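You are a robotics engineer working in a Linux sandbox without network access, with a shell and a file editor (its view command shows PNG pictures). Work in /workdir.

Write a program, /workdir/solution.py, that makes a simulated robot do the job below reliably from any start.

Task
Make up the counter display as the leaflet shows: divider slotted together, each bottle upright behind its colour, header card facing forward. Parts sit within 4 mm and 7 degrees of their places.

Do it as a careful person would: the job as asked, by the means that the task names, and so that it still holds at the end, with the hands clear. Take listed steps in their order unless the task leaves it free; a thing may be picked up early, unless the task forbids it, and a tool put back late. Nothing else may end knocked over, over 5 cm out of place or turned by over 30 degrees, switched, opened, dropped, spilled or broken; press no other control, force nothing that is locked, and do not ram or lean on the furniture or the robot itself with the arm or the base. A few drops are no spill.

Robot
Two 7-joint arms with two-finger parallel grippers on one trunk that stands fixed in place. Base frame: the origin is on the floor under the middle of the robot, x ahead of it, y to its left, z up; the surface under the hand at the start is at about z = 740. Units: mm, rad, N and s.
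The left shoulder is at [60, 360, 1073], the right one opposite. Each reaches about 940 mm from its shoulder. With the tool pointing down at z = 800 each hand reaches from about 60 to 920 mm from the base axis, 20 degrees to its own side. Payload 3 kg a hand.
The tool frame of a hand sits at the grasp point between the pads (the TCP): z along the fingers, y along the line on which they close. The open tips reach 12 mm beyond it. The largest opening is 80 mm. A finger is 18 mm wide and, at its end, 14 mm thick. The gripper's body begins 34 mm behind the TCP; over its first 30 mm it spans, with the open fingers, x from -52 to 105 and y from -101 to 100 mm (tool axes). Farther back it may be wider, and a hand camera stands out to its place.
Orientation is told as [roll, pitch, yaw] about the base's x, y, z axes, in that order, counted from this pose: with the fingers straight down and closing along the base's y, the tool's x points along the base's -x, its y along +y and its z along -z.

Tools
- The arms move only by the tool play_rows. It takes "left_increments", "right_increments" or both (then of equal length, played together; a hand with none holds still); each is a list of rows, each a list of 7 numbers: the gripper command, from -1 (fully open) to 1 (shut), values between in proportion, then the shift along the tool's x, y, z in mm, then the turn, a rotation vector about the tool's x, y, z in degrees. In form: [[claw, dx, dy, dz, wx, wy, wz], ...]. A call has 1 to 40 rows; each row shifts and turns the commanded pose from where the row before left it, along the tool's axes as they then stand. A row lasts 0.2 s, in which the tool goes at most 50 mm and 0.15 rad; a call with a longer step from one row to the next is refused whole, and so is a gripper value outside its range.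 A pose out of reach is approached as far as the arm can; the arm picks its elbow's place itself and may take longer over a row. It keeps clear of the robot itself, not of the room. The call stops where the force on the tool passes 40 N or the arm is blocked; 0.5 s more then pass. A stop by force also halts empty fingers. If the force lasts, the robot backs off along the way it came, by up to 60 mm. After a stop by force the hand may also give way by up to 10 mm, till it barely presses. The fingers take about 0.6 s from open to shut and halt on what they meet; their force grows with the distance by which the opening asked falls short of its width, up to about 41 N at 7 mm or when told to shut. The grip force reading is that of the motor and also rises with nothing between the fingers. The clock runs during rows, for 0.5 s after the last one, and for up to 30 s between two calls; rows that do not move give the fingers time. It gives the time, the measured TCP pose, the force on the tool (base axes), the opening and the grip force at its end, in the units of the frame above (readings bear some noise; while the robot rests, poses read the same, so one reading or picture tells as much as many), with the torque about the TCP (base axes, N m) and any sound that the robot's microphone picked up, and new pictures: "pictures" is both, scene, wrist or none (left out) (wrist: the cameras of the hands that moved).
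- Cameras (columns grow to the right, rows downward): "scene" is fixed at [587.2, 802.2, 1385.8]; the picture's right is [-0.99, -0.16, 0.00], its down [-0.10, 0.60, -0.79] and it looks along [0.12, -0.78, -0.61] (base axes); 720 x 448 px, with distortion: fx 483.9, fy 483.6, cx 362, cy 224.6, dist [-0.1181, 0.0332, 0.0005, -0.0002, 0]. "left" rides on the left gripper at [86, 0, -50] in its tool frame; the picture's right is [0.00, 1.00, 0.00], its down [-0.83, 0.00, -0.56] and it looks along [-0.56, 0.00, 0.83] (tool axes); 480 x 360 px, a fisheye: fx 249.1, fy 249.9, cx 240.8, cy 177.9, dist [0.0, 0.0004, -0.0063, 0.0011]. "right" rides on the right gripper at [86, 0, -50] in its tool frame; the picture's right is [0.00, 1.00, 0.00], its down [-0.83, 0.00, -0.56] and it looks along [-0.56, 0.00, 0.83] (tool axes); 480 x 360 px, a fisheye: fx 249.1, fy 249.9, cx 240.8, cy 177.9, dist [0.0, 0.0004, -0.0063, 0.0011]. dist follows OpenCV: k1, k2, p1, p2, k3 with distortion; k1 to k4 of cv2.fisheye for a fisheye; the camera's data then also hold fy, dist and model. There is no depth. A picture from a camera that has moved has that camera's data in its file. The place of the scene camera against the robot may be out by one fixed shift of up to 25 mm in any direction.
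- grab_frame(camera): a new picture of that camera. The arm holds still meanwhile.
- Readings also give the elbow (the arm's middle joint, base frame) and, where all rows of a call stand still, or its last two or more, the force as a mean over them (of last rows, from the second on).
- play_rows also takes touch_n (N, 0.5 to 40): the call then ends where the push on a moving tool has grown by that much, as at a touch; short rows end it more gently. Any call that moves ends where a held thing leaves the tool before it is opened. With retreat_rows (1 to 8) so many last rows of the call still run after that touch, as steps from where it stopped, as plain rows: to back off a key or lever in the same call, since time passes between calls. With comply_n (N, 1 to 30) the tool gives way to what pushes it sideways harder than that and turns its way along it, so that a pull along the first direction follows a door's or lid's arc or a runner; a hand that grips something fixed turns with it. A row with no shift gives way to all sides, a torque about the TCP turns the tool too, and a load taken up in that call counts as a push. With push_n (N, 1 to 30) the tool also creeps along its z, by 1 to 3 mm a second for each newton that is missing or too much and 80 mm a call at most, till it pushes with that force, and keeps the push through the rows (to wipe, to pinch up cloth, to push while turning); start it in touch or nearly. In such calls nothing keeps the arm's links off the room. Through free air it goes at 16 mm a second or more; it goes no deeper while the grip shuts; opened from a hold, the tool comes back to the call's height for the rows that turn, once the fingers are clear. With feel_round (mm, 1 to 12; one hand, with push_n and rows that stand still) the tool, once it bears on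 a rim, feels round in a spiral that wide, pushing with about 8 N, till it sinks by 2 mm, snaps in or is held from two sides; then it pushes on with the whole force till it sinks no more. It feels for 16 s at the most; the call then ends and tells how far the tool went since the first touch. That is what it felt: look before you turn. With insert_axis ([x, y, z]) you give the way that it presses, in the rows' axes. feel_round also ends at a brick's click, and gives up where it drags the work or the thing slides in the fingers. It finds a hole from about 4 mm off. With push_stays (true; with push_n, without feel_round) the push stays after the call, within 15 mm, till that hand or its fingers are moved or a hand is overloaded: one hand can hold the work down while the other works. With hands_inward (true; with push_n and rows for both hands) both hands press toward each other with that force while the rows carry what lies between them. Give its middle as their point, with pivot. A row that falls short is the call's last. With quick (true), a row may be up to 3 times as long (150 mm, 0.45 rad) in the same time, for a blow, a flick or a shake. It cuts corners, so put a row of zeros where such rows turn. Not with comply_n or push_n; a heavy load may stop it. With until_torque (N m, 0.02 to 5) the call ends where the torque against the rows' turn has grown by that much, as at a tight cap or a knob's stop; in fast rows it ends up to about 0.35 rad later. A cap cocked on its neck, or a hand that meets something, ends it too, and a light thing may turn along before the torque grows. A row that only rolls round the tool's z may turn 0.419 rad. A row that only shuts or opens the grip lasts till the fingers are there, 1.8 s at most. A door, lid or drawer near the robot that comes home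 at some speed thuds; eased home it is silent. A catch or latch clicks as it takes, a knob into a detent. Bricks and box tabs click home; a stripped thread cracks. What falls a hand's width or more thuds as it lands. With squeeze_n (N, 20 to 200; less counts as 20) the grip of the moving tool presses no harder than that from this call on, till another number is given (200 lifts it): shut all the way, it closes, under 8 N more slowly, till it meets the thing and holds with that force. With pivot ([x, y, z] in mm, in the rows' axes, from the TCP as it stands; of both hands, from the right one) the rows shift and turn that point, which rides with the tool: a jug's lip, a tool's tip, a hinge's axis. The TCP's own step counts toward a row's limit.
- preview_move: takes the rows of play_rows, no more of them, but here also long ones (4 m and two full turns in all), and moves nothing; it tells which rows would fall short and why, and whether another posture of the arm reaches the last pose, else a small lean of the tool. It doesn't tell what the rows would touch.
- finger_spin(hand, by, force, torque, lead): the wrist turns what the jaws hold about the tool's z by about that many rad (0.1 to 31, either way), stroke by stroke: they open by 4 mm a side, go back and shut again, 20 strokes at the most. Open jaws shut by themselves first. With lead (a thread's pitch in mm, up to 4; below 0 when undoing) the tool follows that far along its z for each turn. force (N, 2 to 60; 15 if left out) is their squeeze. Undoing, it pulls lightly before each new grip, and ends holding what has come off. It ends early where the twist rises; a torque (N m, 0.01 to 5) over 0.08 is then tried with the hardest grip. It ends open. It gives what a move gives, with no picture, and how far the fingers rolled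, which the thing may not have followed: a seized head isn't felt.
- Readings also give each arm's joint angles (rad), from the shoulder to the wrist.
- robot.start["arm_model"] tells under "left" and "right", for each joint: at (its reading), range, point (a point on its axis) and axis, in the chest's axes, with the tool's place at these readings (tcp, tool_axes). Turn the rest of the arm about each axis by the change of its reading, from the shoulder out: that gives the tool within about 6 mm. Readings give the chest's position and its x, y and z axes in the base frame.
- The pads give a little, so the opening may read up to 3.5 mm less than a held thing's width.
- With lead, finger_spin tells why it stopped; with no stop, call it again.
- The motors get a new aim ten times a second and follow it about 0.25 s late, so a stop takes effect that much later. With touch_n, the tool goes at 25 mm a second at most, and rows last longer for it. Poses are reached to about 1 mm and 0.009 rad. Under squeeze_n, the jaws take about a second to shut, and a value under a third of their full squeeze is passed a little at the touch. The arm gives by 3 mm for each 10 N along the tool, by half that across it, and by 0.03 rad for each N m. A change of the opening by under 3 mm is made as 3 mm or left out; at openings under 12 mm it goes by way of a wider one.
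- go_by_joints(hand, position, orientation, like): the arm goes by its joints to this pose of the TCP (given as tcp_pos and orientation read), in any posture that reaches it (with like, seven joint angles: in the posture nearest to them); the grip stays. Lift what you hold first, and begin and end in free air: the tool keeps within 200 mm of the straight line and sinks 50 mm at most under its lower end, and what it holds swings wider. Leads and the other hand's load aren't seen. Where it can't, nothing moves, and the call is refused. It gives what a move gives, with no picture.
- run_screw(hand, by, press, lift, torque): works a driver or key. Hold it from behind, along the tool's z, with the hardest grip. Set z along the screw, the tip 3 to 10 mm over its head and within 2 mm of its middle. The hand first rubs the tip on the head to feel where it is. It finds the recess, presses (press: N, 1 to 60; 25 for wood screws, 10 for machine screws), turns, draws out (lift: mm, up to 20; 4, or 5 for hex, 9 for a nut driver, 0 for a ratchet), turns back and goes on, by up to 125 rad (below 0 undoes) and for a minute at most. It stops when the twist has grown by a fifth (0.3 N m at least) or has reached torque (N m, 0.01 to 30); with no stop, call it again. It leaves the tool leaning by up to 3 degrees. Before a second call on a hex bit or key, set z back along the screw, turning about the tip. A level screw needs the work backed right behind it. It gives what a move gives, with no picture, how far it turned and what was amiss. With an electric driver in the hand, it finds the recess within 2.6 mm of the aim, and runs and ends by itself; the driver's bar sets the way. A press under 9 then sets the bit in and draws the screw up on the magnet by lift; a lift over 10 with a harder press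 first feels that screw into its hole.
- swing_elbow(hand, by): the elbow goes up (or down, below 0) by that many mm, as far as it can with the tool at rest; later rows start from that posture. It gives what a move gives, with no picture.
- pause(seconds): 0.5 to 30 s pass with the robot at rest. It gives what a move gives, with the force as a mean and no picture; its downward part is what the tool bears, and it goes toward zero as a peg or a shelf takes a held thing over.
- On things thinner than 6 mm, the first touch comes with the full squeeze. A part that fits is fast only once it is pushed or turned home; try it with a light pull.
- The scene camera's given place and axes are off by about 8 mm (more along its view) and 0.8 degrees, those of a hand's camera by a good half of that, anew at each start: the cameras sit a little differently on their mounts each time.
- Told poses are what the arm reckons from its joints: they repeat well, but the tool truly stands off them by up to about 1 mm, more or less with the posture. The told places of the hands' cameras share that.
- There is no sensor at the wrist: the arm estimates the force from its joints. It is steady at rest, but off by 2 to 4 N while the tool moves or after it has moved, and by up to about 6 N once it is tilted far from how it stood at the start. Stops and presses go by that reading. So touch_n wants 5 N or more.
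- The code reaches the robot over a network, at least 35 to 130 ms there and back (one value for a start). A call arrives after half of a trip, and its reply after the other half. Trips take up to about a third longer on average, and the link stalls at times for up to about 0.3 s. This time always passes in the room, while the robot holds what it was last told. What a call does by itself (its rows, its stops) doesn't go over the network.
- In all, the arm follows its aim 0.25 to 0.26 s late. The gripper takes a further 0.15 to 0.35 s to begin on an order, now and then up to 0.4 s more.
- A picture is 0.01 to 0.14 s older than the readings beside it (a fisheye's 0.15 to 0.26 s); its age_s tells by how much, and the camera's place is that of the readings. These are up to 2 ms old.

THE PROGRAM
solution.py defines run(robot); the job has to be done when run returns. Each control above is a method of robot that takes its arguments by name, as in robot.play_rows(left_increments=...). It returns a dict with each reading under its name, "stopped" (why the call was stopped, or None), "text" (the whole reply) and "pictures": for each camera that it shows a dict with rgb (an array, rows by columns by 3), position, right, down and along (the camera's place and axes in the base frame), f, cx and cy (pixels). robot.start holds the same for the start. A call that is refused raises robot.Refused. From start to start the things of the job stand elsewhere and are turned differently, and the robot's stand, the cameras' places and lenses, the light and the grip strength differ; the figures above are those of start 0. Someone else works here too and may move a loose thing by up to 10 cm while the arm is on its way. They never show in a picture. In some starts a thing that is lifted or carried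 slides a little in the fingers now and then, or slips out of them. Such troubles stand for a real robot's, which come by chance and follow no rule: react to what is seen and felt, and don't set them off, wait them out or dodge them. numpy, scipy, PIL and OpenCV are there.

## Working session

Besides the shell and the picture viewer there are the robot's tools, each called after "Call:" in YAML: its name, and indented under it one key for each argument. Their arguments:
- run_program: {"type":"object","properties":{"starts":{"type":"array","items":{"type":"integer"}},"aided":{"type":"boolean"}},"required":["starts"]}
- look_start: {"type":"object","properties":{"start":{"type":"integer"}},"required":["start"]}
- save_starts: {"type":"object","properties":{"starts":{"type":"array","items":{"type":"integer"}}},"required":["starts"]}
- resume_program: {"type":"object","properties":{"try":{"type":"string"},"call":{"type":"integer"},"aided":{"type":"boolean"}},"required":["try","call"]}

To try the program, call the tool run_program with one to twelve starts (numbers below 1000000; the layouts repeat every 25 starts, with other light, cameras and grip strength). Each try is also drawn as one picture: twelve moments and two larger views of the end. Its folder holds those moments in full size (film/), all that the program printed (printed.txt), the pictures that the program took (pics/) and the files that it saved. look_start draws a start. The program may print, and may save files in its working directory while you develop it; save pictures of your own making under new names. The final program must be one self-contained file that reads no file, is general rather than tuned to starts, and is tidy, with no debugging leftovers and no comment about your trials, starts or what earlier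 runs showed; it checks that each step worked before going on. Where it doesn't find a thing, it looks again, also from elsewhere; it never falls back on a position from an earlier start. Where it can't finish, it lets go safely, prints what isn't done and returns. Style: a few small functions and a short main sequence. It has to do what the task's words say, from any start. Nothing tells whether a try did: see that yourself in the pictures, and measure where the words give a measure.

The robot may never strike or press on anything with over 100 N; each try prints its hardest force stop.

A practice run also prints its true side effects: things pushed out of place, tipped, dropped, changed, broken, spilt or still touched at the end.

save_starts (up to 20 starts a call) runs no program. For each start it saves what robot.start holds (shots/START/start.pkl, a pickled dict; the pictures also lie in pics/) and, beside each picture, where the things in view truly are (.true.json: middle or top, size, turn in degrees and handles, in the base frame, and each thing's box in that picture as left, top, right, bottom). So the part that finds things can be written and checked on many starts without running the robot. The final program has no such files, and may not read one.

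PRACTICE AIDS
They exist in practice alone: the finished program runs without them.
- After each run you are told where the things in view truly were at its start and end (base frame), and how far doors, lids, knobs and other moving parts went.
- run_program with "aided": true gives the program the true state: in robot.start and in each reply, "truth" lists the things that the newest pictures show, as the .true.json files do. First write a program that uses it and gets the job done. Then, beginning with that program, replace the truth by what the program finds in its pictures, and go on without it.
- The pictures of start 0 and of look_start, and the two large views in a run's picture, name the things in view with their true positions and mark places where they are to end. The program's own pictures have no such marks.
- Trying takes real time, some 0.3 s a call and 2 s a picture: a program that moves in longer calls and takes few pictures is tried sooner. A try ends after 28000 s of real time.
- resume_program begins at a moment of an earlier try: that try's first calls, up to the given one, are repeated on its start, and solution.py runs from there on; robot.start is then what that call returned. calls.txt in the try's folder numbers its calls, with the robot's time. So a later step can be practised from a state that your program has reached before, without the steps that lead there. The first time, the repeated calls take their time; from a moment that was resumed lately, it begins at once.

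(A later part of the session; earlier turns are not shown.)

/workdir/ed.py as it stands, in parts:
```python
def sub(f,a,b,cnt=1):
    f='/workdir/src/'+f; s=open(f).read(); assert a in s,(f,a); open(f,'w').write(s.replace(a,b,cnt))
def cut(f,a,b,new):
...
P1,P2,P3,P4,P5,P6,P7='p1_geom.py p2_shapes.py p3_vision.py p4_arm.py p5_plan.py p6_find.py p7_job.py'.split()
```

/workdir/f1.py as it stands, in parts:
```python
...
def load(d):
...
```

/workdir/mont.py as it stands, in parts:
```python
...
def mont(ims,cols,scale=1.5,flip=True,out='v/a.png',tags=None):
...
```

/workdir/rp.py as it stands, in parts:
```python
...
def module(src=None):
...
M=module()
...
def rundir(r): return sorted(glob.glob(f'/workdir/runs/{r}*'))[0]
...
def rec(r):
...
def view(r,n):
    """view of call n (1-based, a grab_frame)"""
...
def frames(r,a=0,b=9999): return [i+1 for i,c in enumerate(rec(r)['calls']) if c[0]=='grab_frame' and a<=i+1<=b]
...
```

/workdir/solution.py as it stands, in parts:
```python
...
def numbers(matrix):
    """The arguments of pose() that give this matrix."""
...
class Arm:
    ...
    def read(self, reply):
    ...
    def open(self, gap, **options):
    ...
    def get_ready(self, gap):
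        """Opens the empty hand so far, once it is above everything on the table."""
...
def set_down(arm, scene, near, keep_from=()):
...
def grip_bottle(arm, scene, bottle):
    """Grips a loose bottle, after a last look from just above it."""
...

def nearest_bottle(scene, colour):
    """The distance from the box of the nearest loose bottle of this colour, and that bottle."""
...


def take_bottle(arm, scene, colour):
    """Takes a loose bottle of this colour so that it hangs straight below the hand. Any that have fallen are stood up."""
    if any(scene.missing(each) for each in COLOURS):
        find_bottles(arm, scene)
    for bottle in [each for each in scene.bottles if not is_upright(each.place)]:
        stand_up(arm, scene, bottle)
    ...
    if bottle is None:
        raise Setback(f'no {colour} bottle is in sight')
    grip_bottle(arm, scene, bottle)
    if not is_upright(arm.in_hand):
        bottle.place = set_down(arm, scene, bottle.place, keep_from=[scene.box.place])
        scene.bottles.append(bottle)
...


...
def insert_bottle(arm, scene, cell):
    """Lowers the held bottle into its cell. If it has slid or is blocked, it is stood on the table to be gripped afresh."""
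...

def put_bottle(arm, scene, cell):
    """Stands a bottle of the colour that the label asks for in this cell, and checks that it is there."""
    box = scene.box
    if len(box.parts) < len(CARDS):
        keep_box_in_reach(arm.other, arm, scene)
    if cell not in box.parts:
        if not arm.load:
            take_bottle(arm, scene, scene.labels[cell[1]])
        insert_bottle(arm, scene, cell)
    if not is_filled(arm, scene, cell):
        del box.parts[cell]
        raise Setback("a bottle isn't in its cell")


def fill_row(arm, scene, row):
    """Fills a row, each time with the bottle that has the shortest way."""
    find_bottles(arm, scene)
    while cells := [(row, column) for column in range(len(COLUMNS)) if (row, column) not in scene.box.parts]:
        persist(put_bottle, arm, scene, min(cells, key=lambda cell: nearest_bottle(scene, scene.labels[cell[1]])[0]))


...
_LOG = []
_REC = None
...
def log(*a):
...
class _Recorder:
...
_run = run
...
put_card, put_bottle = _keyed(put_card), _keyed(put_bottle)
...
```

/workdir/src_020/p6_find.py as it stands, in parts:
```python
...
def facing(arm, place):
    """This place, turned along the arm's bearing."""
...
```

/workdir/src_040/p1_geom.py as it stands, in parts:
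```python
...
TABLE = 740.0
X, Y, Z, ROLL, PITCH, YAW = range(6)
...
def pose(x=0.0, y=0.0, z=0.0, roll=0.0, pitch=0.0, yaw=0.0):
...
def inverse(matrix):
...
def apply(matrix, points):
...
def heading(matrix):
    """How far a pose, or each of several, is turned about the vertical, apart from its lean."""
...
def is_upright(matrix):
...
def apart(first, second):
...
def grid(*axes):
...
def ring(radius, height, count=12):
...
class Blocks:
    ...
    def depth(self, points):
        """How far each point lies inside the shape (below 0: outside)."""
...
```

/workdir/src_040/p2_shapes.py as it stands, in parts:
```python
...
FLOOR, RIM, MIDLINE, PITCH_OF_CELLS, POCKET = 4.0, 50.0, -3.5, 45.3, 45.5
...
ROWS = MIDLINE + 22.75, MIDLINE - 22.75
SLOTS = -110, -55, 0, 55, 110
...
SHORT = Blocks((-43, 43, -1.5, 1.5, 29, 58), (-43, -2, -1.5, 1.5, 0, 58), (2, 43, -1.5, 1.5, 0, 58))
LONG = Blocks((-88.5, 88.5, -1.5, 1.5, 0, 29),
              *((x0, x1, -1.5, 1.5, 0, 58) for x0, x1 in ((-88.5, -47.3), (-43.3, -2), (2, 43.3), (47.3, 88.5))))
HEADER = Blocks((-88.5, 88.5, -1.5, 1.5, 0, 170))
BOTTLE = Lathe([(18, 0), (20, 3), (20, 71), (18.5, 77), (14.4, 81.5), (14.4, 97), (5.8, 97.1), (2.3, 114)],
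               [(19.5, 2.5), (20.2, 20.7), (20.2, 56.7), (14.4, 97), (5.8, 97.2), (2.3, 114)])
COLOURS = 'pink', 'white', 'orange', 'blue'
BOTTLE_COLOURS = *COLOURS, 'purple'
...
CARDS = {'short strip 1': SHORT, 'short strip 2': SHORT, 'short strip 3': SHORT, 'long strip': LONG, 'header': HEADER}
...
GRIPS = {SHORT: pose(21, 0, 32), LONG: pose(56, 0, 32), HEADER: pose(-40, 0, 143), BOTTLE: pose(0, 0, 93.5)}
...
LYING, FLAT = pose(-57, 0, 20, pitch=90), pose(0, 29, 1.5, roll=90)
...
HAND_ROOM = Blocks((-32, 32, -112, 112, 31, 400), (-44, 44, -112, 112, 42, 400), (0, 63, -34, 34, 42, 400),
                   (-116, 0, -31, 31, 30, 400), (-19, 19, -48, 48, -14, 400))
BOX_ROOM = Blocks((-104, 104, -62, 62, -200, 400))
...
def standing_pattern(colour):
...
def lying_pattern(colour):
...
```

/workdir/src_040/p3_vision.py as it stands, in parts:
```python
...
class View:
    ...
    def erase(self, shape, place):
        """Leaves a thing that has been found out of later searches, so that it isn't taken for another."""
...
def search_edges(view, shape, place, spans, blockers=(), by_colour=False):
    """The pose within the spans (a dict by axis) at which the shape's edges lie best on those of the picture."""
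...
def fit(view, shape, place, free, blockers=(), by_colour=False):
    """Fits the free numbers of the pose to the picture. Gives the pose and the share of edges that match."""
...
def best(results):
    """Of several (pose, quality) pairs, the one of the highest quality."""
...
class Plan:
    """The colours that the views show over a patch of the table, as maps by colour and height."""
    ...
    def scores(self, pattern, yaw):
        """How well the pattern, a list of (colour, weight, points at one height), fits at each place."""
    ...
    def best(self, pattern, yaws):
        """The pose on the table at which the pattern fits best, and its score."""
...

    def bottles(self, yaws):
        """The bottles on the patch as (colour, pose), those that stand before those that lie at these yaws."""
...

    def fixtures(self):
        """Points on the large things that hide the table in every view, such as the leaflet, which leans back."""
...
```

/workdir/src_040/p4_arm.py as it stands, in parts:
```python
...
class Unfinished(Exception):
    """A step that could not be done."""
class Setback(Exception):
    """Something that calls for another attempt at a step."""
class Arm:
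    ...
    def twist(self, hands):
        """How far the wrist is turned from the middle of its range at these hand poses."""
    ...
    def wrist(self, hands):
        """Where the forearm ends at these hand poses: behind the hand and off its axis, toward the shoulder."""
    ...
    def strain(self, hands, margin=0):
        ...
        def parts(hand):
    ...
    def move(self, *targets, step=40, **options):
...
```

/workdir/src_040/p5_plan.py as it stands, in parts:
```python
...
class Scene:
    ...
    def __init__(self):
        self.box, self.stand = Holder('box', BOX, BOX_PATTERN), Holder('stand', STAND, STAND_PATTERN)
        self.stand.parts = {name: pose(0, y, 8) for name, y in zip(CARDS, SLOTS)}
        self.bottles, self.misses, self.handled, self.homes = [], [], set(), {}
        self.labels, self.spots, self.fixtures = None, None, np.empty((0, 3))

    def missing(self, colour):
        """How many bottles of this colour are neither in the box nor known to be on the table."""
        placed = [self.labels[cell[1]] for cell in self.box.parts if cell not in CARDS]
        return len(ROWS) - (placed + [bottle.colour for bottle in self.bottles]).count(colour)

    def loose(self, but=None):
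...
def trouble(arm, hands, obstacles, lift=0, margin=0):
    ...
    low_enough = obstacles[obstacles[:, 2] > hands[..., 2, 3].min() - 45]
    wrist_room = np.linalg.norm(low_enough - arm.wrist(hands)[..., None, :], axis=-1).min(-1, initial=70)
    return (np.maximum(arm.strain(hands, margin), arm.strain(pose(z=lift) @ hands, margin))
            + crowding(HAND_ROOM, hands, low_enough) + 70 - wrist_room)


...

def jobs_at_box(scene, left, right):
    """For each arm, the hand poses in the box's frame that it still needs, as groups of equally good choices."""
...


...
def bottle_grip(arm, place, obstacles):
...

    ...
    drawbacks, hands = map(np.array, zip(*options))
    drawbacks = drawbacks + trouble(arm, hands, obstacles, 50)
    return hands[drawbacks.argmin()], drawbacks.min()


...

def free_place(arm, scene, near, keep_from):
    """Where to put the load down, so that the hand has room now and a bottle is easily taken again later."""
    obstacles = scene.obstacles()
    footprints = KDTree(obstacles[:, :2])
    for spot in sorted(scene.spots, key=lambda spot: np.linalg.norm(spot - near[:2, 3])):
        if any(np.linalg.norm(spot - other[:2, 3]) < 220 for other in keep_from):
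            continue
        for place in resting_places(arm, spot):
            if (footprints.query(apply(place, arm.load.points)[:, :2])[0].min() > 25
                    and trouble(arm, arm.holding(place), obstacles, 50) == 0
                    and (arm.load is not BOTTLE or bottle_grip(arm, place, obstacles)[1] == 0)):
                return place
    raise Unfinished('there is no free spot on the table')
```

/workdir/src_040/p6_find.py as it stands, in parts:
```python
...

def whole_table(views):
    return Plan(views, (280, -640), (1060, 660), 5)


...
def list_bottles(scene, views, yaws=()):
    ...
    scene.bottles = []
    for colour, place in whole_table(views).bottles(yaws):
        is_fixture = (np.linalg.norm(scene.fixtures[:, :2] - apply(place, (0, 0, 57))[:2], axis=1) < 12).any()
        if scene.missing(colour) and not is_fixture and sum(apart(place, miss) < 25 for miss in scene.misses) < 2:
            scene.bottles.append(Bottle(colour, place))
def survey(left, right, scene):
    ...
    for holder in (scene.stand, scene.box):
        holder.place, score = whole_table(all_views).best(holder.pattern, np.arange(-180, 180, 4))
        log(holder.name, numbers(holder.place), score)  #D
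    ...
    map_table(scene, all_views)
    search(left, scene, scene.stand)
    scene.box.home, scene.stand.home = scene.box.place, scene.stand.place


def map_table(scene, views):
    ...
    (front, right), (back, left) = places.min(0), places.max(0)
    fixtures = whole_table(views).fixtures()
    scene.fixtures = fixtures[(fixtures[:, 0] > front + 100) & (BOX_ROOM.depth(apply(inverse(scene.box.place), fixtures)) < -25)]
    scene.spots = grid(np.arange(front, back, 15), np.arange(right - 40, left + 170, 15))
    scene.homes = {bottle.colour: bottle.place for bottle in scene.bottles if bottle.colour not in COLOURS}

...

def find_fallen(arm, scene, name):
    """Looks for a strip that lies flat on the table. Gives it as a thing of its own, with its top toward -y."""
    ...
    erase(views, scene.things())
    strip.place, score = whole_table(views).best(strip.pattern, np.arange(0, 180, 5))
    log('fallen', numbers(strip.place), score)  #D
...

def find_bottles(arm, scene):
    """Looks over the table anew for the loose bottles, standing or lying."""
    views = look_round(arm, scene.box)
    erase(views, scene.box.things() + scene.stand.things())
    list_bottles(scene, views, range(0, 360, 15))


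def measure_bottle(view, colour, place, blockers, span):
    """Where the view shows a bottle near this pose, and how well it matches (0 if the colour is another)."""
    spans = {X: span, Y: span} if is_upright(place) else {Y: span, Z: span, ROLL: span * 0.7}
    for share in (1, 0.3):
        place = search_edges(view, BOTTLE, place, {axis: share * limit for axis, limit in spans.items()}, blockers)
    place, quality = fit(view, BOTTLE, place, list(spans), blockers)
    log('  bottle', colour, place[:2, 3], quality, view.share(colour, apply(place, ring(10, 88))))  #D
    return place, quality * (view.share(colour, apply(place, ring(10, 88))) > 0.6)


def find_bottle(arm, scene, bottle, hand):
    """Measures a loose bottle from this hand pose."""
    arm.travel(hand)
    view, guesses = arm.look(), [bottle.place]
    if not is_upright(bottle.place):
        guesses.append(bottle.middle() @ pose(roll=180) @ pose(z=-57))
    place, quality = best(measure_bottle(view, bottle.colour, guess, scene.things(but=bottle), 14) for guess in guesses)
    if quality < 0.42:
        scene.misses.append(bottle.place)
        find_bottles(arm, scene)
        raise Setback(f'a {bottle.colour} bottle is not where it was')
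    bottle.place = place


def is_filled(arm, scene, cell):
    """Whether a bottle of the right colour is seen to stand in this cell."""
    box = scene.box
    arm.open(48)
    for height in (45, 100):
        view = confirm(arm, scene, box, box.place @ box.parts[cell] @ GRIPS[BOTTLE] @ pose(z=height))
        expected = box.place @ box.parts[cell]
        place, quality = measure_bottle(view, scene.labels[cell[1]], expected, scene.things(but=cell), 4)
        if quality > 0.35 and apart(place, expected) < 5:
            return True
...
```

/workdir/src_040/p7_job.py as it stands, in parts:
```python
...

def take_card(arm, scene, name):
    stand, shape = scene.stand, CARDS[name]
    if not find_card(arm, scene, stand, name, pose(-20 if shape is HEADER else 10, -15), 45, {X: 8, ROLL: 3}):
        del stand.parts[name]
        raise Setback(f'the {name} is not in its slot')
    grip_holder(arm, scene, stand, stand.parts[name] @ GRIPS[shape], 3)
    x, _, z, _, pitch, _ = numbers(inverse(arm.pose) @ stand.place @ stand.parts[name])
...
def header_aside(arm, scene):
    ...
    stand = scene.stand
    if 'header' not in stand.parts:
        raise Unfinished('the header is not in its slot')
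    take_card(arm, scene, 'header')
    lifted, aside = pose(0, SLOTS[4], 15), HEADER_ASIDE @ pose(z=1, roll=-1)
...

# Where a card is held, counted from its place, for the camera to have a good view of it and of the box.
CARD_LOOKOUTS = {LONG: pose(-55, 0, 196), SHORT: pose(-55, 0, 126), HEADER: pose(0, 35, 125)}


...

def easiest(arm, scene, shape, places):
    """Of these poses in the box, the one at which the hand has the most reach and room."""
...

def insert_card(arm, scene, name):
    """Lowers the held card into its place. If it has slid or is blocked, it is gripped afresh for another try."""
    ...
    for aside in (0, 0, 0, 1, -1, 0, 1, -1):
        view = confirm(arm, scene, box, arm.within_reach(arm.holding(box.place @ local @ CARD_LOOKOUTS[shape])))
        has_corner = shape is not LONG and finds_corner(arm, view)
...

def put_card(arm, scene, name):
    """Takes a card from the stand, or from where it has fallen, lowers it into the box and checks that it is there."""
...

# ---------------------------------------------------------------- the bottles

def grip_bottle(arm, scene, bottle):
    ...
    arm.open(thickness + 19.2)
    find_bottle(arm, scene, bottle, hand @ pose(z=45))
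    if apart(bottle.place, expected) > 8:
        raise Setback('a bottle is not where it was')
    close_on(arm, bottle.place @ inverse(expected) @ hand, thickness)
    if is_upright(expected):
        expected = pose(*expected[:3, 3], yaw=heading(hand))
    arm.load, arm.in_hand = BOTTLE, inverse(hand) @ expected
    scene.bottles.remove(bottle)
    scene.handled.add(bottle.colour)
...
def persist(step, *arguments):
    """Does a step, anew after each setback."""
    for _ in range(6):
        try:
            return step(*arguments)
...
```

```bash
cd /workdir; cat > t40.py <<'E'
"""collect the far searches (erased views) of aided runs with their truth"""
from rp import *
out=[]
for r in sys.argv[2:]:
    src=open(rundir(r)+'/solution.py').read().split('# forced drops')[0]; m=module(src); old=rec(r)
    # replay by call order only
    L=open(rundir(r)+'/log.txt').read().split('\n')
    ns=sorted({int(l.split()[0]) for l in L if '   seen ' in l})
    box=stand=None; 
    for n in ns:
        fr=frames(r,0,n)[-6:]
        if n<80 or fr[-1]!=n or fr[-1]-fr[0]>30: continue
        T={}
        for f in fr:
            for t in old['calls'][f-1][2].get('truth') or []: T[t['name']]=t
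        lying=[t for k,t in T.items() if 'bottle' in k and t['tilt']>60 and 700<t['centre'][2]<775]
        if not lying: continue
        out.append((r,n,fr,T))
        print(r,n,[(t['name'],t['centre']) for t in lying])
pickle.dump(out,open(sys.argv[1],'wb'))
E
python t40.py far.pkl 040_start28 040_start29 040_start30 040_start31 040_start36 040_start38 040_start39 040_start40 | cut -c1-200; python -c "
import pickle
d=pickle.load(open('far.pkl','rb'))
for k,t in d[0][3].items(): print(k,t['centre'],t['yaw'],t['tilt'])"
```

```text
040_start30 607 [('orange display bottle', [821.0, -267.0, 760.0])]
040_start30 638 [('orange display bottle', [821.0, -267.0, 760.0])]
040_start31 884 [('orange display bottle', [826.0, -370.0, 759.0])]
040_start36 317 [('white display bottle', [625.0, 26.0, 760.0])]
040_start36 342 [('white display bottle', [625.0, 26.0, 760.0])]
040_start36 367 [('white display bottle', [625.0, 26.0, 760.0])]
040_start36 397 [('white display bottle', [625.0, 26.0, 760.0])]
040_start36 422 [('white display bottle', [625.0, 26.0, 760.0])]
040_start38 365 [('white display bottle', [682.0, -116.0, 760.0])]
counter box [662.0, -55.0, 771.0] -18.0 0
long divider strip [661.0, -59.0, 773.0] 162.0 0
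short divider strip [704.0, -73.0, 773.0] 71.0 1
header card [814.0, 281.0, 830.0] -74.0 4
blue display bottle [700.0, -502.0, 797.0] 42.0 0
white display bottle [633.0, -74.0, 801.0] 94.0 0
pink display bottle [815.0, -509.0, 797.0] -154.0 0
orange display bottle [821.0, -267.0, 760.0] -159.0 90
purple display bottle [725.0, -382.0, 797.0] -67.0 0
leaflet [1045.0, -24.0, 873.0] -86.0 0
strip stand [729.0, 167.0, 752.0] -74.0 0
```

```bash
cd /workdir; cat > t40.py <<'E'
from rp import *
out=[]
for r in sys.argv[2:]:
    m=module(open(rundir(r)+'/solution.py').read()); old=rec(r); lb=m.list_bottles
    def hook(scene,views,yaws=()):
        n=len(m._REC.calls); fr=frames(r,0,n)[-len(views):]
        if len(yaws):
            T={}
            for f in fr:
                for t in old['calls'][f-1][2].get('truth') or []: T[t['name']]=t
            out.append((r,n,fr,[np.packbits(v.unexplained>0) for v in views],T,scene.spots,scene.fixtures,scene.box.place))
        lb(scene,views,yaws)
    m.list_bottles=hook; m._REC=m._Recorder(None,old,len(old['calls']))
    try: m._run(m._REC)
    except (m._End,AssertionError) as e: print(r,'end',len(m._REC.calls),len(old['calls']))
pickle.dump(out,open(sys.argv[1],'wb'))
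E
export OMP_NUM_THREADS=1 OPENBLAS_NUM_THREADS=1
(python t40.py far1.pkl 040_start28 040_start29 040_start30 040_start31 >/dev/null 2>o0.txt &  python t40.py far2.pkl 040_start36 040_start38 040_start39 040_start40 >/dev/null 2>o1.txt; wait); tail -3 o0.txt o1.txt; ls -la far?.pkl
```

```text
-rw-r--r-- 1 agent agent 4919126 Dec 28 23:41 far1.pkl
-rw-r--r-- 1 agent agent 2317171 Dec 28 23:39 far2.pkltail: option used in invalid context -- 3
```

```bash
cd /workdir; cat > t41.py <<'E'
from rp import *
import time
D=pickle.load(open('far1.pkl','rb'))+pickle.load(open('far2.pkl','rb'))
last=None; nl=ns=okl=oks=fp=0
for r,n,fr,un,T,spots,fix,box in D:
    B={k:t for k,t in T.items() if 'bottle' in k and t['centre'][2]>700 and BOX_ROOM.depth(apply(inverse(box),[t['centre']]))[0]<10}
    ly=[t for t in B.values() if t['tilt']>60]
    key=(r,[t['centre'] for t in ly])
    if not ly and len(sys.argv)<2: continue
    if key==last and ly: continue
    last=key
    vs=[view(r,f) for f in fr]
    for v,u in zip(vs,un): v.unexplained=np.unpackbits(u).reshape(360,480).astype(np.float32)
    M._LOG.clear()
    lo,hi=spots.min(0)-(110,250),spots.max(0)+(120,120)
    found=Plan(vs,lo,hi,5).bottles(range(0,360,15))
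    sc=[l.split()[-1] for l in M._LOG]
    s=''
    for (c,p),q in zip(found,sc):
        mid=apply(p,(0,0,57)); t=[t for t in ly if np.hypot(*(mid-t['centre'])[:2])<60]
        if t or not is_upright(p): s+=' | %s %s %s %s'%(c,'UP' if is_upright(p) else 'ly%.0f'%np.degrees(np.arctan2(p[1,2],p[0,2])),mid[:2].round(),q)
    print(r[9:],n,[(t['name'][:4],t['centre'][:2]) for t in ly],len(found),s)
E
python t41.py all
```

```text
28 260 [] 13 
28 296 [] 9 
28 412 [] 7 
28 459 [] 7 
28 577 [] 2 
29 234 [] 11 
29 300 [] 7 
29 325 [] 7 
29 350 [] 7 
30 290 [] 10  | white ly75 [770. 395.] 1.12
30 379 [] 7  | white ly-90 [ 635. -230.] 1.36
30 490 [] 5 
30 526 [] 6  | white ly75 [770. 390.] 1.13
30 607 [('oran', [821.0, -267.0])] 4  | orange ly105 [ 820. -270.] 1.21
31 283 [] 9 
31 318 [] 10 
31 368 [] 10 
31 409 [] 8 
31 459 [] 9 
31 506 [] 8 
31 542 [] 6 
31 577 [] 8  | white ly-135 [ 585. -255.] 1.18
31 698 [] 7 
31 734 [] 5 
31 781 [] 6 
31 799 [] 5 
31 849 [] 3 
31 884 [('oran', [826.0, -370.0])] 4 
31 967 [] 3 
31 1032 [] 1 
31 1050 [] 3 
31 1068 [] 3  | white ly75 [620. 230.] 1.09
31 1086 [] 1 
31 1104 [] 3 
31 1122 [] 2 
36 281 [] 9 
36 317 [('whit', [625.0, 26.0])] 11  | white UP [620.  45.] 1.48 | white ly-45 [640.  10.] 1.17
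38 276 [] 14  | white ly-105 [995.  60.] 1.08
38 365 [('whit', [682.0, -116.0])] 8  | white ly-75 [ 685. -125.] 1.25 | white ly-105 [995.  60.] 1.11
38 464 [] 7  | pink ly-60 [ 640. -475.] 1.19 | white ly-105 [995.  60.] 1.10
38 510 [] 10  | pink ly135 [ 625. -455.] 1.23 | white ly-105 [995.  60.] 1.09
38 555 [] 7  | pink ly-60 [ 645. -480.] 1.24 | white ly-105 [995.  60.] 1.11
38 620 [] 7  | white ly-105 [995.  60.] 1.11
38 709 [] 6  | white ly-105 [995.  60.] 1.09
38 727 [] 3  | white ly-105 [995.  60.] 1.11
38 745 [] 3  | white ly-105 [995.  60.] 1.11
38 763 [] 4 
38 781 [] 3  | white ly-105 [995.  60.] 1.12
```

```bash
cd /workdir; python -c "
from rp import *
ims=[view('040_start36',f).rgb.astype(np.uint8) for f in frames('040_start36',0,322)[-4:]]+[view('040_start31',f).rgb.astype(np.uint8) for f in frames('040_start31',0,884)[-6:-4]]
mont(ims,3,1,True,'/workdir/v/a.png',list(range(6)))"
```

```text
(no output)
```

View /workdir/v/a.png

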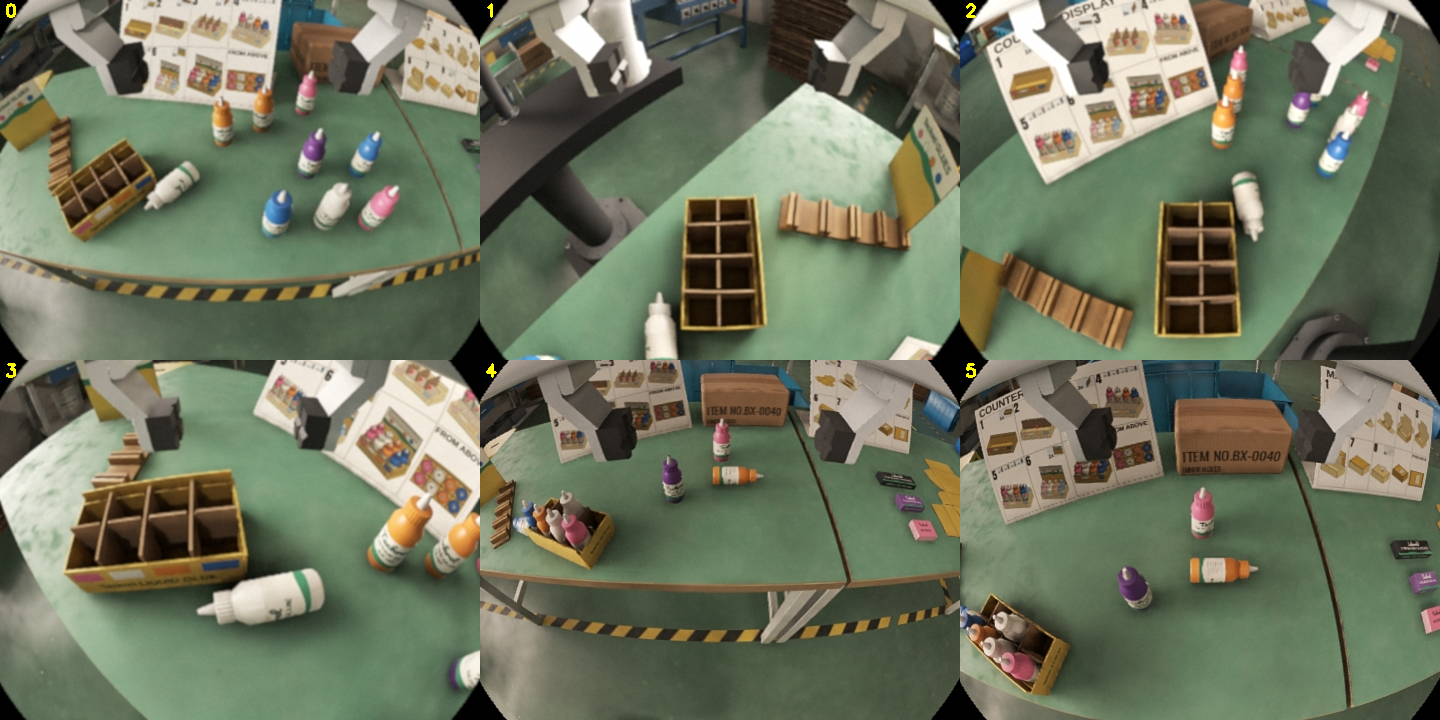

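```bash
cd /workdir; cat > t42.py <<'E'
from rp import *
D=pickle.load(open('far1.pkl','rb'))+pickle.load(open('far2.pkl','rb'))
C={('30',379):('white',635,-230),('30',607):('orange',821,-267),('31',577):('white',585,-255),('31',884):('orange',826,-370),('36',317):('white',625,26),('38',365):('white',682,-116),('38',464):('pink',640,-475),('38',510):('pink',625,-455)}
for r,n,fr,un,T,spots,fix,box in D:
    if (r[9:],n) not in C: continue
    c,x,y=C[r[9:],n]
    vs=[view(r,f) for f in fr]
    for v,u in zip(vs,un): v.unexplained=np.unpackbits(u).reshape(360,480).astype(np.float32)
    P=Plan(vs,(x-100,y-100),(x+100,y+100),5)
    p,s=P.best(lying_pattern(c),np.arange(0,360,15)); i,j=int(round((p[0,3]-P.xs[0])/5)),int(round((p[1,3]-P.ys[0])/5))
    p2,s2=P.best(standing_pattern(c),[0]); i2,j2=int(round((p2[0,3]-P.xs[0])/5)),int(round((p2[1,3]-P.ys[0])/5))
    print(r[9:],n,c,p[:2,3],heading(p).round(),'%.2f'%s,['%.2f'%(P.scores([t],heading(p))[i,j]/t[1]) for t in lying_pattern(c)],'| up %.2f'%s2,['%.2f'%(P.scores([t],0)[i2,j2]/t[1]) for t in standing_pattern(c)], 'voices',P.voices[26][:,i,j].sum().round(1))
E
python t42.py
```

```text
30 379 white [ 635. -230.] -90.0 1.36 ['0.88', '1.00', '1.00', '0.04', '0.21', '0.94'] | up 0.66 ['0.54', '0.50', '0.50', '0.08', '1.00', '0.35', '0.98', '0.96'] voices 5.0
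30 607 orange [ 821. -272.] 105.0 1.20 ['0.48', '0.89', '0.99', '0.06', '0.11', '0.87'] | up 0.30 ['0.33', '0.04', '0.19', '0.16', '1.00', '0.18', '0.80', '0.93'] voices 5.0
31 577 white [ 585. -255.] -135.0 1.20 ['0.97', '0.93', '0.97', '0.01', '0.38', '0.74'] | up 1.03 ['0.96', '0.65', '0.67', '0.11', '0.19', '0.53', '0.57', '0.94'] voices 4.0
31 884 orange [ 831. -370.] -90.0 1.07 ['0.80', '0.99', '0.84', '0.01', '0.27', '0.61'] | up 0.33 ['0.21', '0.22', '0.28', '0.63', '0.19', '0.14', '0.72', '0.95'] voices 5.0
36 317 white [625.  26.] 135.0 1.32 ['0.82', '1.00', '1.00', '0.02', '0.19', '0.88'] | up 1.35 ['1.00', '0.96', '1.00', '0.04', '0.00', '0.35', '0.69', '0.89'] voices 5.0
38 365 white [ 682. -126.] -75.0 1.23 ['0.45', '1.00', '0.98', '0.08', '0.09', '0.91'] | up 0.78 ['0.70', '0.57', '0.60', '-0.00', '1.00', '0.31', '0.74', '0.96'] voices 6.0
38 464 pink [ 640. -475.] -60.0 1.19 ['0.98', '0.95', '0.70', '0.01', '0.13', '0.82'] | up 0.57 ['0.00', '0.00', '0.99', '0.07', '-0.00', '0.00', '0.80', '0.88'] voices 5.0
38 510 pink [ 625. -455.] 135.0 1.23 ['0.99', '0.96', '0.95', '0.05', '0.23', '0.74'] | up 0.44 ['0.16', '0.19', '0.33', '-0.00', '0.85', '0.19', '0.80', '1.00'] voices 3.0
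```

```bash
cd /workdir; cat > e5.py <<'E'
from ed import *
# --- vision
cut(P3,"    def bottles(self, yaws):","    def fixtures(self):",'''    def around(self, points, radius):
        return KDTree(points[:, :2]).query(grid(self.xs, self.ys))[0].reshape(len(self.xs), -1) < radius

    def bottles(self, yaws, misses):
        """The bottles on the patch that stand or lie at these yaws, as (colour, pose), the clearest first.

        Poses at which a closer look has found none count less.
        """
        kinds = [(colour, standing_pattern(colour), 0, pose()) for colour in BOTTLE_COLOURS]
        kinds += [(colour, lying_pattern(colour), yaw, LYING) for colour in BOTTLE_COLOURS for yaw in yaws]
        scores, found = np.array([self.scores(pattern, yaw) for _, pattern, yaw, _ in kinds]), []
        standing, lying = np.split(scores, [len(BOTTLE_COLOURS)])
        standing += np.where(standing > 1.08, 0.15, -0.15)
        for miss in misses:
            (standing if is_upright(miss) else lying)[:, self.around(apply(miss, [(0, 0, 57)]), 30)] -= 0.2
        while scores.max() > 1:
            kind, row, column = np.unravel_index(scores.argmax(), scores.shape)
            colour, _, yaw, posture = kinds[kind]
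            place = pose(self.xs[row], self.ys[column], TABLE, yaw=yaw) @ posture
            log('  seen', colour, apply(place, (0, 0, 57))[:2], yaw if posture is LYING else '', float(scores.max()))  #D
            found.append((colour, place))
            scores[:, self.around(apply(place, grid([0], [0], [15, 57, 90])), 38)] = 0
        return found

''')
# --- plan
sub(P5,'''        self.stand.parts = {name: pose(0, y, 8) for name, y in zip(CARDS, SLOTS)}
''','''        self.slots = {name: pose(0, y, 8) for name, y in zip(CARDS, SLOTS)}
        self.stand.parts = dict(self.slots)
''')
sub(P5,'''        self.labels, self.spots, self.fixtures = None, None, np.empty((0, 3))
''','''        self.labels, self.spots, self.fixtures = None, None, np.empty((0, 3))
        self.bounds = (280, -640), (1060, 660)
''')
sub(P5,'''        placed = [self.labels[cell[1]] for cell in self.box.parts if cell not in CARDS]
        return len(ROWS) - (placed + [bottle.colour for bottle in self.bottles]).count(colour)
''','''        known = [self.labels[cell[1]] for cell in self.box.parts if cell not in CARDS]
        known += [bottle.colour for bottle in self.bottles]
        return (len(ROWS) if colour in COLOURS else 1) - known.count(colour)
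''')
sub(P5,'''    wrist_room = np.linalg.norm(low_enough - arm.wrist(hands)[..., None, :], axis=-1).min(-1, initial=70)
    return (np.maximum(arm.strain(hands, margin), arm.strain(pose(z=lift) @ hands, margin))
            + crowding(HAND_ROOM, hands, low_enough) + 70 - wrist_room)
''','''    wrist_room = np.linalg.norm(low_enough - arm.wrist(hands)[..., None, :], axis=-1).min(-1, initial=200)
    return (np.maximum(arm.strain(hands, margin), arm.strain(pose(z=lift) @ hands, margin))
            + crowding(HAND_ROOM, hands, low_enough) + np.maximum(70 * (2 - hands[..., 2, 2]) - wrist_room, 0))
''')
sub(P5,"    drawbacks = drawbacks + trouble(arm, hands, obstacles, 50)\n","    drawbacks = drawbacks + trouble(arm, hands, obstacles, 50, 0 if is_upright(place) else 20)\n")
cut(P5,"def free_place(arm, scene, near, keep_from):",None,'''def free_place(arm, scene, near, keep_from):
    """Where to put the load down, so that the hand has room now and the right hand easily takes a bottle later."""
    obstacles, right = scene.obstacles(), min(arm, arm.other, key=lambda each: each.outward)
    footprints = KDTree(obstacles[:, :2])
    distances = np.array([np.linalg.norm(scene.spots - place[:2, 3], axis=1) for place in (near, *keep_from)])
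    for spot in scene.spots[np.argsort(distances[0] + 6 * np.maximum(220 - distances[1:], 0).sum(0))]:
        for place in resting_places(arm, spot):
            if (footprints.query(apply(place, arm.load.points)[:, :2])[0].min() > 25
                    and trouble(arm, arm.holding(place), obstacles, 50) == 0
                    and (arm.load is not BOTTLE or bottle_grip(right, place, obstacles)[1] == 0)):
                return place
    raise Unfinished('there is no free spot on the table')
''')
# --- find
sub(P6,'''def whole_table(views):
    return Plan(views, (280, -640), (1060, 660), 5)
''','''def whole_table(scene, views):
    return Plan(views, *scene.bounds, 5)
''')
sub(P6,"whole_table(views).bottles(yaws):","whole_table(scene, views).bottles(yaws, scene.misses):")
sub(P6,"        if scene.missing(colour) and not is_fixture and sum(apart(place, miss) < 25 for miss in scene.misses) < 2:","        if scene.missing(colour) and not is_fixture:")
sub(P6,"whole_table(all_views).best","whole_table(scene, all_views).best")
sub(P6,"whole_table(views).fixtures()","whole_table(scene, views).fixtures()")
sub(P6,"whole_table(views).best(strip","whole_table(scene, views).best(strip")
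sub(P6,'''    scene.spots = grid(np.arange(front, back, 15), np.arange(right - 40, left + 170, 15))
''','''    scene.spots = grid(np.arange(front, back, 15), np.arange(right - 160, left + 170, 15))
''')
sub(P6,'''    search(left, scene, scene.stand)
    scene.box.home, scene.stand.home = scene.box.place, scene.stand.place
''','''    search(left, scene, scene.stand)
    scene.box.home, scene.stand.home = scene.box.place, scene.stand.place
    scene.bounds = scene.spots[0] - 130, scene.spots[-1] + 130
''')
cut(P6,"def find_bottles(arm, scene):",None,'''def find_bottles(arm, scene):
    """Looks over the table anew for the loose bottles, with the other hand's camera too if one is missing."""
    views = []
    for each in (arm, arm.other):
        views += look_round(each, scene.box)
        erase(views, scene.box.things() + scene.stand.things())
        list_bottles(scene, views, range(0, 360, 10))
        if not any(map(scene.missing, COLOURS)):
            break


def measure_standing(view, colour, place, blockers, span):
    """Where the view shows a bottle upright near this pose, and how well it matches (0 if the colour is another)."""
    for share in (1, 0.3):
        place = search_edges(view, BOTTLE, place, {X: share * span, Y: share * span}, blockers)
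    place, quality = fit(view, BOTTLE, place, (X, Y), blockers)
    log('  bottle', colour, place[:2, 3], quality, view.share(colour, apply(place, ring(10, 88))))  #D
    return place, quality * (view.share(colour, apply(place, ring(10, 88))) > 0.6)


def measure_lying(view, colour, place, blockers):
    """Where the view shows a bottle on its side near this place, and how well its edges and colours match."""
    erase([view], blockers)
    patch, spans = Plan([view], place[:2, 3] - 120, place[:2, 3] + 120, 2), {Y: 4, Z: 10, ROLL: 4}
    place, score = patch.best(lying_pattern(colour), np.arange(0, 360, 4))
    place, quality = fit(view, BOTTLE, search_edges(view, BOTTLE, place @ LYING, spans, blockers), list(spans), blockers)
    log('  lying', colour, apply(place, (0, 0, 57))[:2], score, quality)  #D
    return place, quality + score - 1


def find_bottle(arm, scene, bottle, hand):
    """Measures a loose bottle from this hand pose."""
    arm.travel(hand)
    view, blockers = arm.look(), scene.things(but=bottle)
    if is_upright(bottle.place):
        place, quality = measure_standing(view, bottle.colour, bottle.place, blockers, 14)
    else:
        place, quality = measure_lying(view, bottle.colour, bottle.middle(), blockers)
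    if quality < 0.42:
        scene.misses.append(bottle.place)
        find_bottles(arm, scene)
        raise Setback(f'a {bottle.colour} bottle is not where it was')
    bottle.place = place


def is_filled(arm, scene, cell):
    """Looks whether a bottle of the right colour stands in this cell, and takes note of it."""
    box = scene.box
    local = box.parts.setdefault(cell, easiest(arm, scene, BOTTLE, cell_places(*cell)))
    arm.open(48)
    for height in (45, 100):
        view = confirm(arm, scene, box, box.place @ local @ GRIPS[BOTTLE] @ pose(z=height))
        place, quality = measure_standing(view, scene.labels[cell[1]], box.place @ local, scene.things(but=cell), 4)
        if quality > 0.35 and apart(place, box.place @ local) < 5:
            return True
    del box.parts[cell]
    return False
''')
sub(P6,'''def find_fallen(arm, scene, name):''','''def is_in_slot(arm, scene, name):
    """Looks whether a card stands in its slot, into which it may also have dropped back, and takes note of it."""
    stand, spot = scene.stand, pose(-20 if name == 'header' else 10, -15)
    spans = {X: 8 if name in stand.parts else 22, ROLL: 3}
    stand.parts.setdefault(name, scene.slots[name])
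    if find_card(arm, scene, stand, name, spot, 45, spans):
        scene.slots[name] = stand.parts[name]
    else:
        del stand.parts[name]
    return name in stand.parts


def find_fallen(arm, scene, name):''')
# easiest moves to the planning part
s=open('/workdir/src/'+P7).read(); i=s.index('def easiest('); j=s.index('def insert_card('); easiest=s[i:j]
sub(P7,easiest,'')
sub(P5,'def jobs_at_box(',easiest+'def jobs_at_box(')
# --- job
cut(P7,"def take_card(arm, scene, name):","    grip_holder(arm, scene, stand, stand.parts[name] @ GRIPS",'''def take_card(arm, scene, name):
    stand, shape = scene.stand, CARDS[name]
''')
sub(P7,'''    if 'header' not in stand.parts:
        raise Unfinished('the header is not in its slot')
''','''    if not is_in_slot(arm, scene, 'header'):
        raise Setback('the header is not in its slot')
''')
sub(P7,'''# Where a card is held, counted from its place, for the camera to have a good view of it and of the box.
CARD_LOOKOUTS = {LONG: pose(-55, 0, 196), SHORT: pose(-55, 0, 126), HEADER: pose(0, 35, 125)}
''','''def lookout(arm):
    """Where the card is held, counted from its place, for the camera to see both it and the whole box beside it."""
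    beside = -np.copysign(75, arm.mount[0, 3])
    return {LONG: pose(-55, beside, 196), SHORT: pose(-55, 0, 126), HEADER: pose(0, 35, 125)}[arm.load]
''')
sub(P7,"local @ CARD_LOOKOUTS[shape]","local @ lookout(arm)")
cut(P7,"def put_card(arm, scene, name):","# ---------------------------------------------------------------- the bottles",'''def centre_long_strip(arm, scene):
    """Lifts the long strip off the box's floor and sets it on the midline, where the short ones can catch it."""
    box, seen = scene.box, scene.box.parts['long strip']
    local = pose(seen[0, 3], MIDLINE, FLOOR, yaw=180 * round(heading(seen) / 180))
    grip_holder(arm, scene, box, seen @ GRIPS[LONG], 3)
    arm.load, arm.in_hand, box.parts['long strip'] = LONG, inverse(GRIPS[LONG]), local
    arm.go(*(arm.holding(box.place @ pose(z=2) @ each) for each in (seen, local)), step=2)
    arm.move(arm.holding(box.place @ pose(z=-5) @ local), step=1.5, touch_n=5)
    stand_free(arm)
    let_go(arm, 16, 35)


def fetch_card(arm, scene, name):
    """Takes a card from the stand, or from where it has fallen."""
    if is_in_slot(arm, scene, name):
        take_card(arm, scene, name)
        del scene.stand.parts[name]
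    else:
        pinch_flat(arm, scene, find_fallen(arm, scene, name))


def put_card(arm, scene, name):
    """Lowers a card into the box and checks that it stands in its place."""
    box = scene.box
    if not box.parts:
        keep_box_in_reach(arm, arm.other, scene)
    if not arm.load and name not in box.parts:
        fetch_card(arm, scene, name)
    if arm.load and arm.in_hand[2, 2] < 0.5:
        turn_upright(arm, scene)
    if arm.load:
        insert_card(arm, scene, name)
    turn = 45 if arm.twist(box.place @ box.parts[name]) < 0 else -45
    spot = inverse(box.parts[name]) @ pose(yaw=heading(box.parts[name]))
    if not find_card(arm, scene, box, name, spot, turn, {X: 3, Y: 5, YAW: 2}):
        del box.parts[name]
        raise Setback(f"the {name} isn't in its place")
    if name == 'long strip' and abs(box.parts[name][1, 3] - MIDLINE) > 2:
        centre_long_strip(arm, scene)
        raise Setback('the long strip stood off the midline')


''')
sub(P7,'''    find_bottle(arm, scene, bottle, hand @ pose(z=45))
    if apart(bottle.place, expected) > 8:
        raise Setback('a bottle is not where it was')
    close_on(arm, bottle.place @ inverse(expected) @ hand, thickness)
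    if is_upright(expected):
        expected = pose(*expected[:3, 3], yaw=heading(hand))
    arm.load, arm.in_hand = BOTTLE, inverse(hand) @ expected
''','''    arm.travel(hand @ pose(z=45))
    if is_upright(expected):
        find_bottle(arm, scene, bottle, hand @ pose(z=45))
        if apart(bottle.place, expected) > 8:
            raise Setback('a bottle is not where it was')
        expected = pose(*expected[:3, 3], yaw=heading(hand))
        hand = pose(*(bottle.place - expected)[:3, 3]) @ hand
        expected = pose(*bottle.place[:3, 3], yaw=heading(hand))
    close_on(arm, hand, thickness)
    arm.load, arm.in_hand = BOTTLE, inverse(hand) @ expected
''')
sub(P7,"    for _ in range(6):\n        try:","    for _ in range(10):\n        try:")
E
python e5.py; grep -n "def grip_bottle" -A32 src/p7_job.py
```

```text
372:def grip_bottle(arm, scene, bottle):
373-    """Grips a loose bottle, after a last look from just above it."""
374-    arm.get_ready(48)
375-    find_bottle(arm, scene, bottle, over(arm, facing(arm, bottle.middle()), 930, 30 * (len(scene.misses) % 2)))
376-    hand, drawback = bottle_grip(arm, bottle.place, scene.obstacles(but=bottle))
377-    log('bottle grip', numbers(hand), drawback)  #D
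378-    if drawback > 16:
379-        raise Unfinished(f'a {bottle.colour} bottle is out of reach or leaves the hand no room')
380-    expected = bottle.place
381-    thickness = 28.8 if (inverse(expected) @ hand)[2, 3] > 80 else 40
382-    arm.open(thickness + 19.2)
383-    arm.travel(hand @ pose(z=45))
384-    if is_upright(expected):
385-        find_bottle(arm, scene, bottle, hand @ pose(z=45))
386-        if apart(bottle.place, expected) > 8:
387-            raise Setback('a bottle is not where it was')
388-        expected = pose(*expected[:3, 3], yaw=heading(hand))
389-        hand = pose(*(bottle.place - expected)[:3, 3]) @ hand
390-        expected = pose(*bottle.place[:3, 3], yaw=heading(hand))
391-    close_on(arm, hand, thickness)
392-    arm.load, arm.in_hand = BOTTLE, inverse(hand) @ expected
393-    scene.bottles.remove(bottle)
394-    scene.handled.add(bottle.colour)
395-
396-
397-def move_bottle(arm, scene, bottle, near, keep_from):
398-    grip_bottle(arm, scene, bottle)
399-    bottle.place = set_down(arm, scene, near, keep_from)
400-    scene.bottles.append(bottle)
401-
402-
403-def stand_up(arm, scene, bottle):
404-    """Stands up a bottle that lies, after moving the neighbours that leave the hand no room."""
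```

```bash
cd /workdir; cat > e6.py <<'E'
from ed import *
cut(P7,"def grip_bottle(arm, scene, bottle):","def nearest_bottle(",'''def grip_bottle(arm, scene, bottle):
    """Grips a loose bottle. One that stands gets a last look from just above it."""
    arm.get_ready(48)
    find_bottle(arm, scene, bottle, over(arm, facing(arm, bottle.middle()), 930, 30 * (len(scene.misses) % 2)))
    hand, drawback = bottle_grip(arm, bottle.place, scene.obstacles(but=bottle))
    log('bottle grip', numbers(hand), drawback)  #D
    if drawback > 16:
        raise Setback(f'a {bottle.colour} bottle is out of reach or leaves the hand no room')
    seen = pose(*bottle.place[:3, 3], yaw=heading(hand)) if is_upright(bottle.place) else bottle.place
    thickness = 28.8 if (inverse(seen) @ hand)[2, 3] > 80 else 40
    arm.open(thickness + 19.2)
    arm.travel(hand @ pose(z=45))
    if is_upright(seen):
        find_bottle(arm, scene, bottle, arm.aim)
        if apart(bottle.place, seen) > 8:
            raise Setback('a bottle is not where it was')
    close_on(arm, pose(*(bottle.place - seen)[:3, 3]) @ hand, thickness)
    arm.load, arm.in_hand = BOTTLE, inverse(hand) @ seen
    scene.bottles.remove(bottle)
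    scene.handled.add(bottle.colour)


def awkwardness(arm, scene, bottle):
    return np.inf if arm.load else bottle_grip(arm, bottle.place, scene.obstacles(but=bottle))[1]


def move_bottle(arm, scene, bottle, near, keep_from):
    """Moves a loose bottle to a free spot, with the other hand if that has a much better grip on it."""
    if awkwardness(arm.other, scene, bottle) + 4 < awkwardness(arm, scene, bottle):
        arm = arm.other
    grip_bottle(arm, scene, bottle)
    bottle.place = set_down(arm, scene, near, keep_from)
    scene.bottles.append(bottle)


def stand_up(arm, scene, bottle):
    """Stands up a bottle that lies, after moving the neighbours that leave the hand no room."""
    for other in sorted(scene.bottles, key=lambda each: apart(each.middle(), bottle.middle()))[1:5]:
        if min(awkwardness(each, scene, bottle) for each in (arm, arm.other)) < 3:
            break
        if is_upright(other.place) and apart(other.middle(), bottle.middle()) < 170:
            move_bottle(arm, scene, other, other.place, keep_from=[bottle.middle(), scene.box.place])
    for _ in range(3):
        if not is_upright(bottle.place):
            move_bottle(arm, scene, bottle, bottle.middle(), keep_from=[scene.box.place])


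''')
sub(P7,'''    if any(scene.missing(each) for each in COLOURS):
        find_bottles(arm, scene)
    for bottle in [''','''    for bottle in [''')
sub(P7,'''        raise Setback(f'no {colour} bottle is in sight')
''','''        raise Setback(f'no {colour} bottle is in sight')
    if awkwardness(arm, scene, bottle) > 12:
        move_bottle(arm, scene, bottle, bottle.place, keep_from=[scene.box.place])
''')
cut(P7,"def put_bottle(arm, scene, cell):","def fill_row(",'''def put_bottle(arm, scene, cell):
    """Stands a bottle of the colour that the label asks for in this cell, unless one has dropped into it, and checks it."""
    box, colour = scene.box, scene.labels[cell[1]]
    if len(box.parts) < len(CARDS):
        keep_box_in_reach(arm.other, arm, scene)
    if not arm.load and cell not in box.parts:
        if any(map(scene.missing, COLOURS)):
            find_bottles(arm, scene)
        if scene.missing(colour) and is_filled(arm, scene, cell):
            return
        take_bottle(arm, scene, colour)
    if arm.load:
        insert_bottle(arm, scene, cell)
    if not is_filled(arm, scene, cell):
        raise Setback("a bottle isn't in its cell")


''')
sub(P6,"    for each in (arm, arm.other):\n        views += look_round","    for each in (arm,) if arm.other.load else (arm, arm.other):\n        views += look_round")
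E
python e6.py; sed -n '/^def look_round/,/^def whole/p' src/p6_find.py; cat > x2.txt < <(cat xd.txt; echo "_WANT = lambda key: key not in CARDS and _random.random() < 0.45; _SEED = 1"); X=x2.txt python build.py; python -m pyflakes solution.py 2>&1 | head
```

```text
def look_round(arm, *holders):
    """Views that cover the arm's half of the table, and the ground close round these holders."""
    views, turn = [], next(arm.glances)
    hands = [pose(x, y * arm.outward, 1080, yaw=turn) for x, y in ((480, 330), (720, 330), (720, 100), (480, 100))]
    hands += [over(arm, facing(arm, holder.place), 1060, turn + side) for holder in holders for side in (90, -90)]
    arm.get_ready(80)
    for hand in hands:
        arm.travel(hand)
        views.append(arm.look())
    return views


def whole_table(scene, views):
python3.13: No module named pyflakes
```

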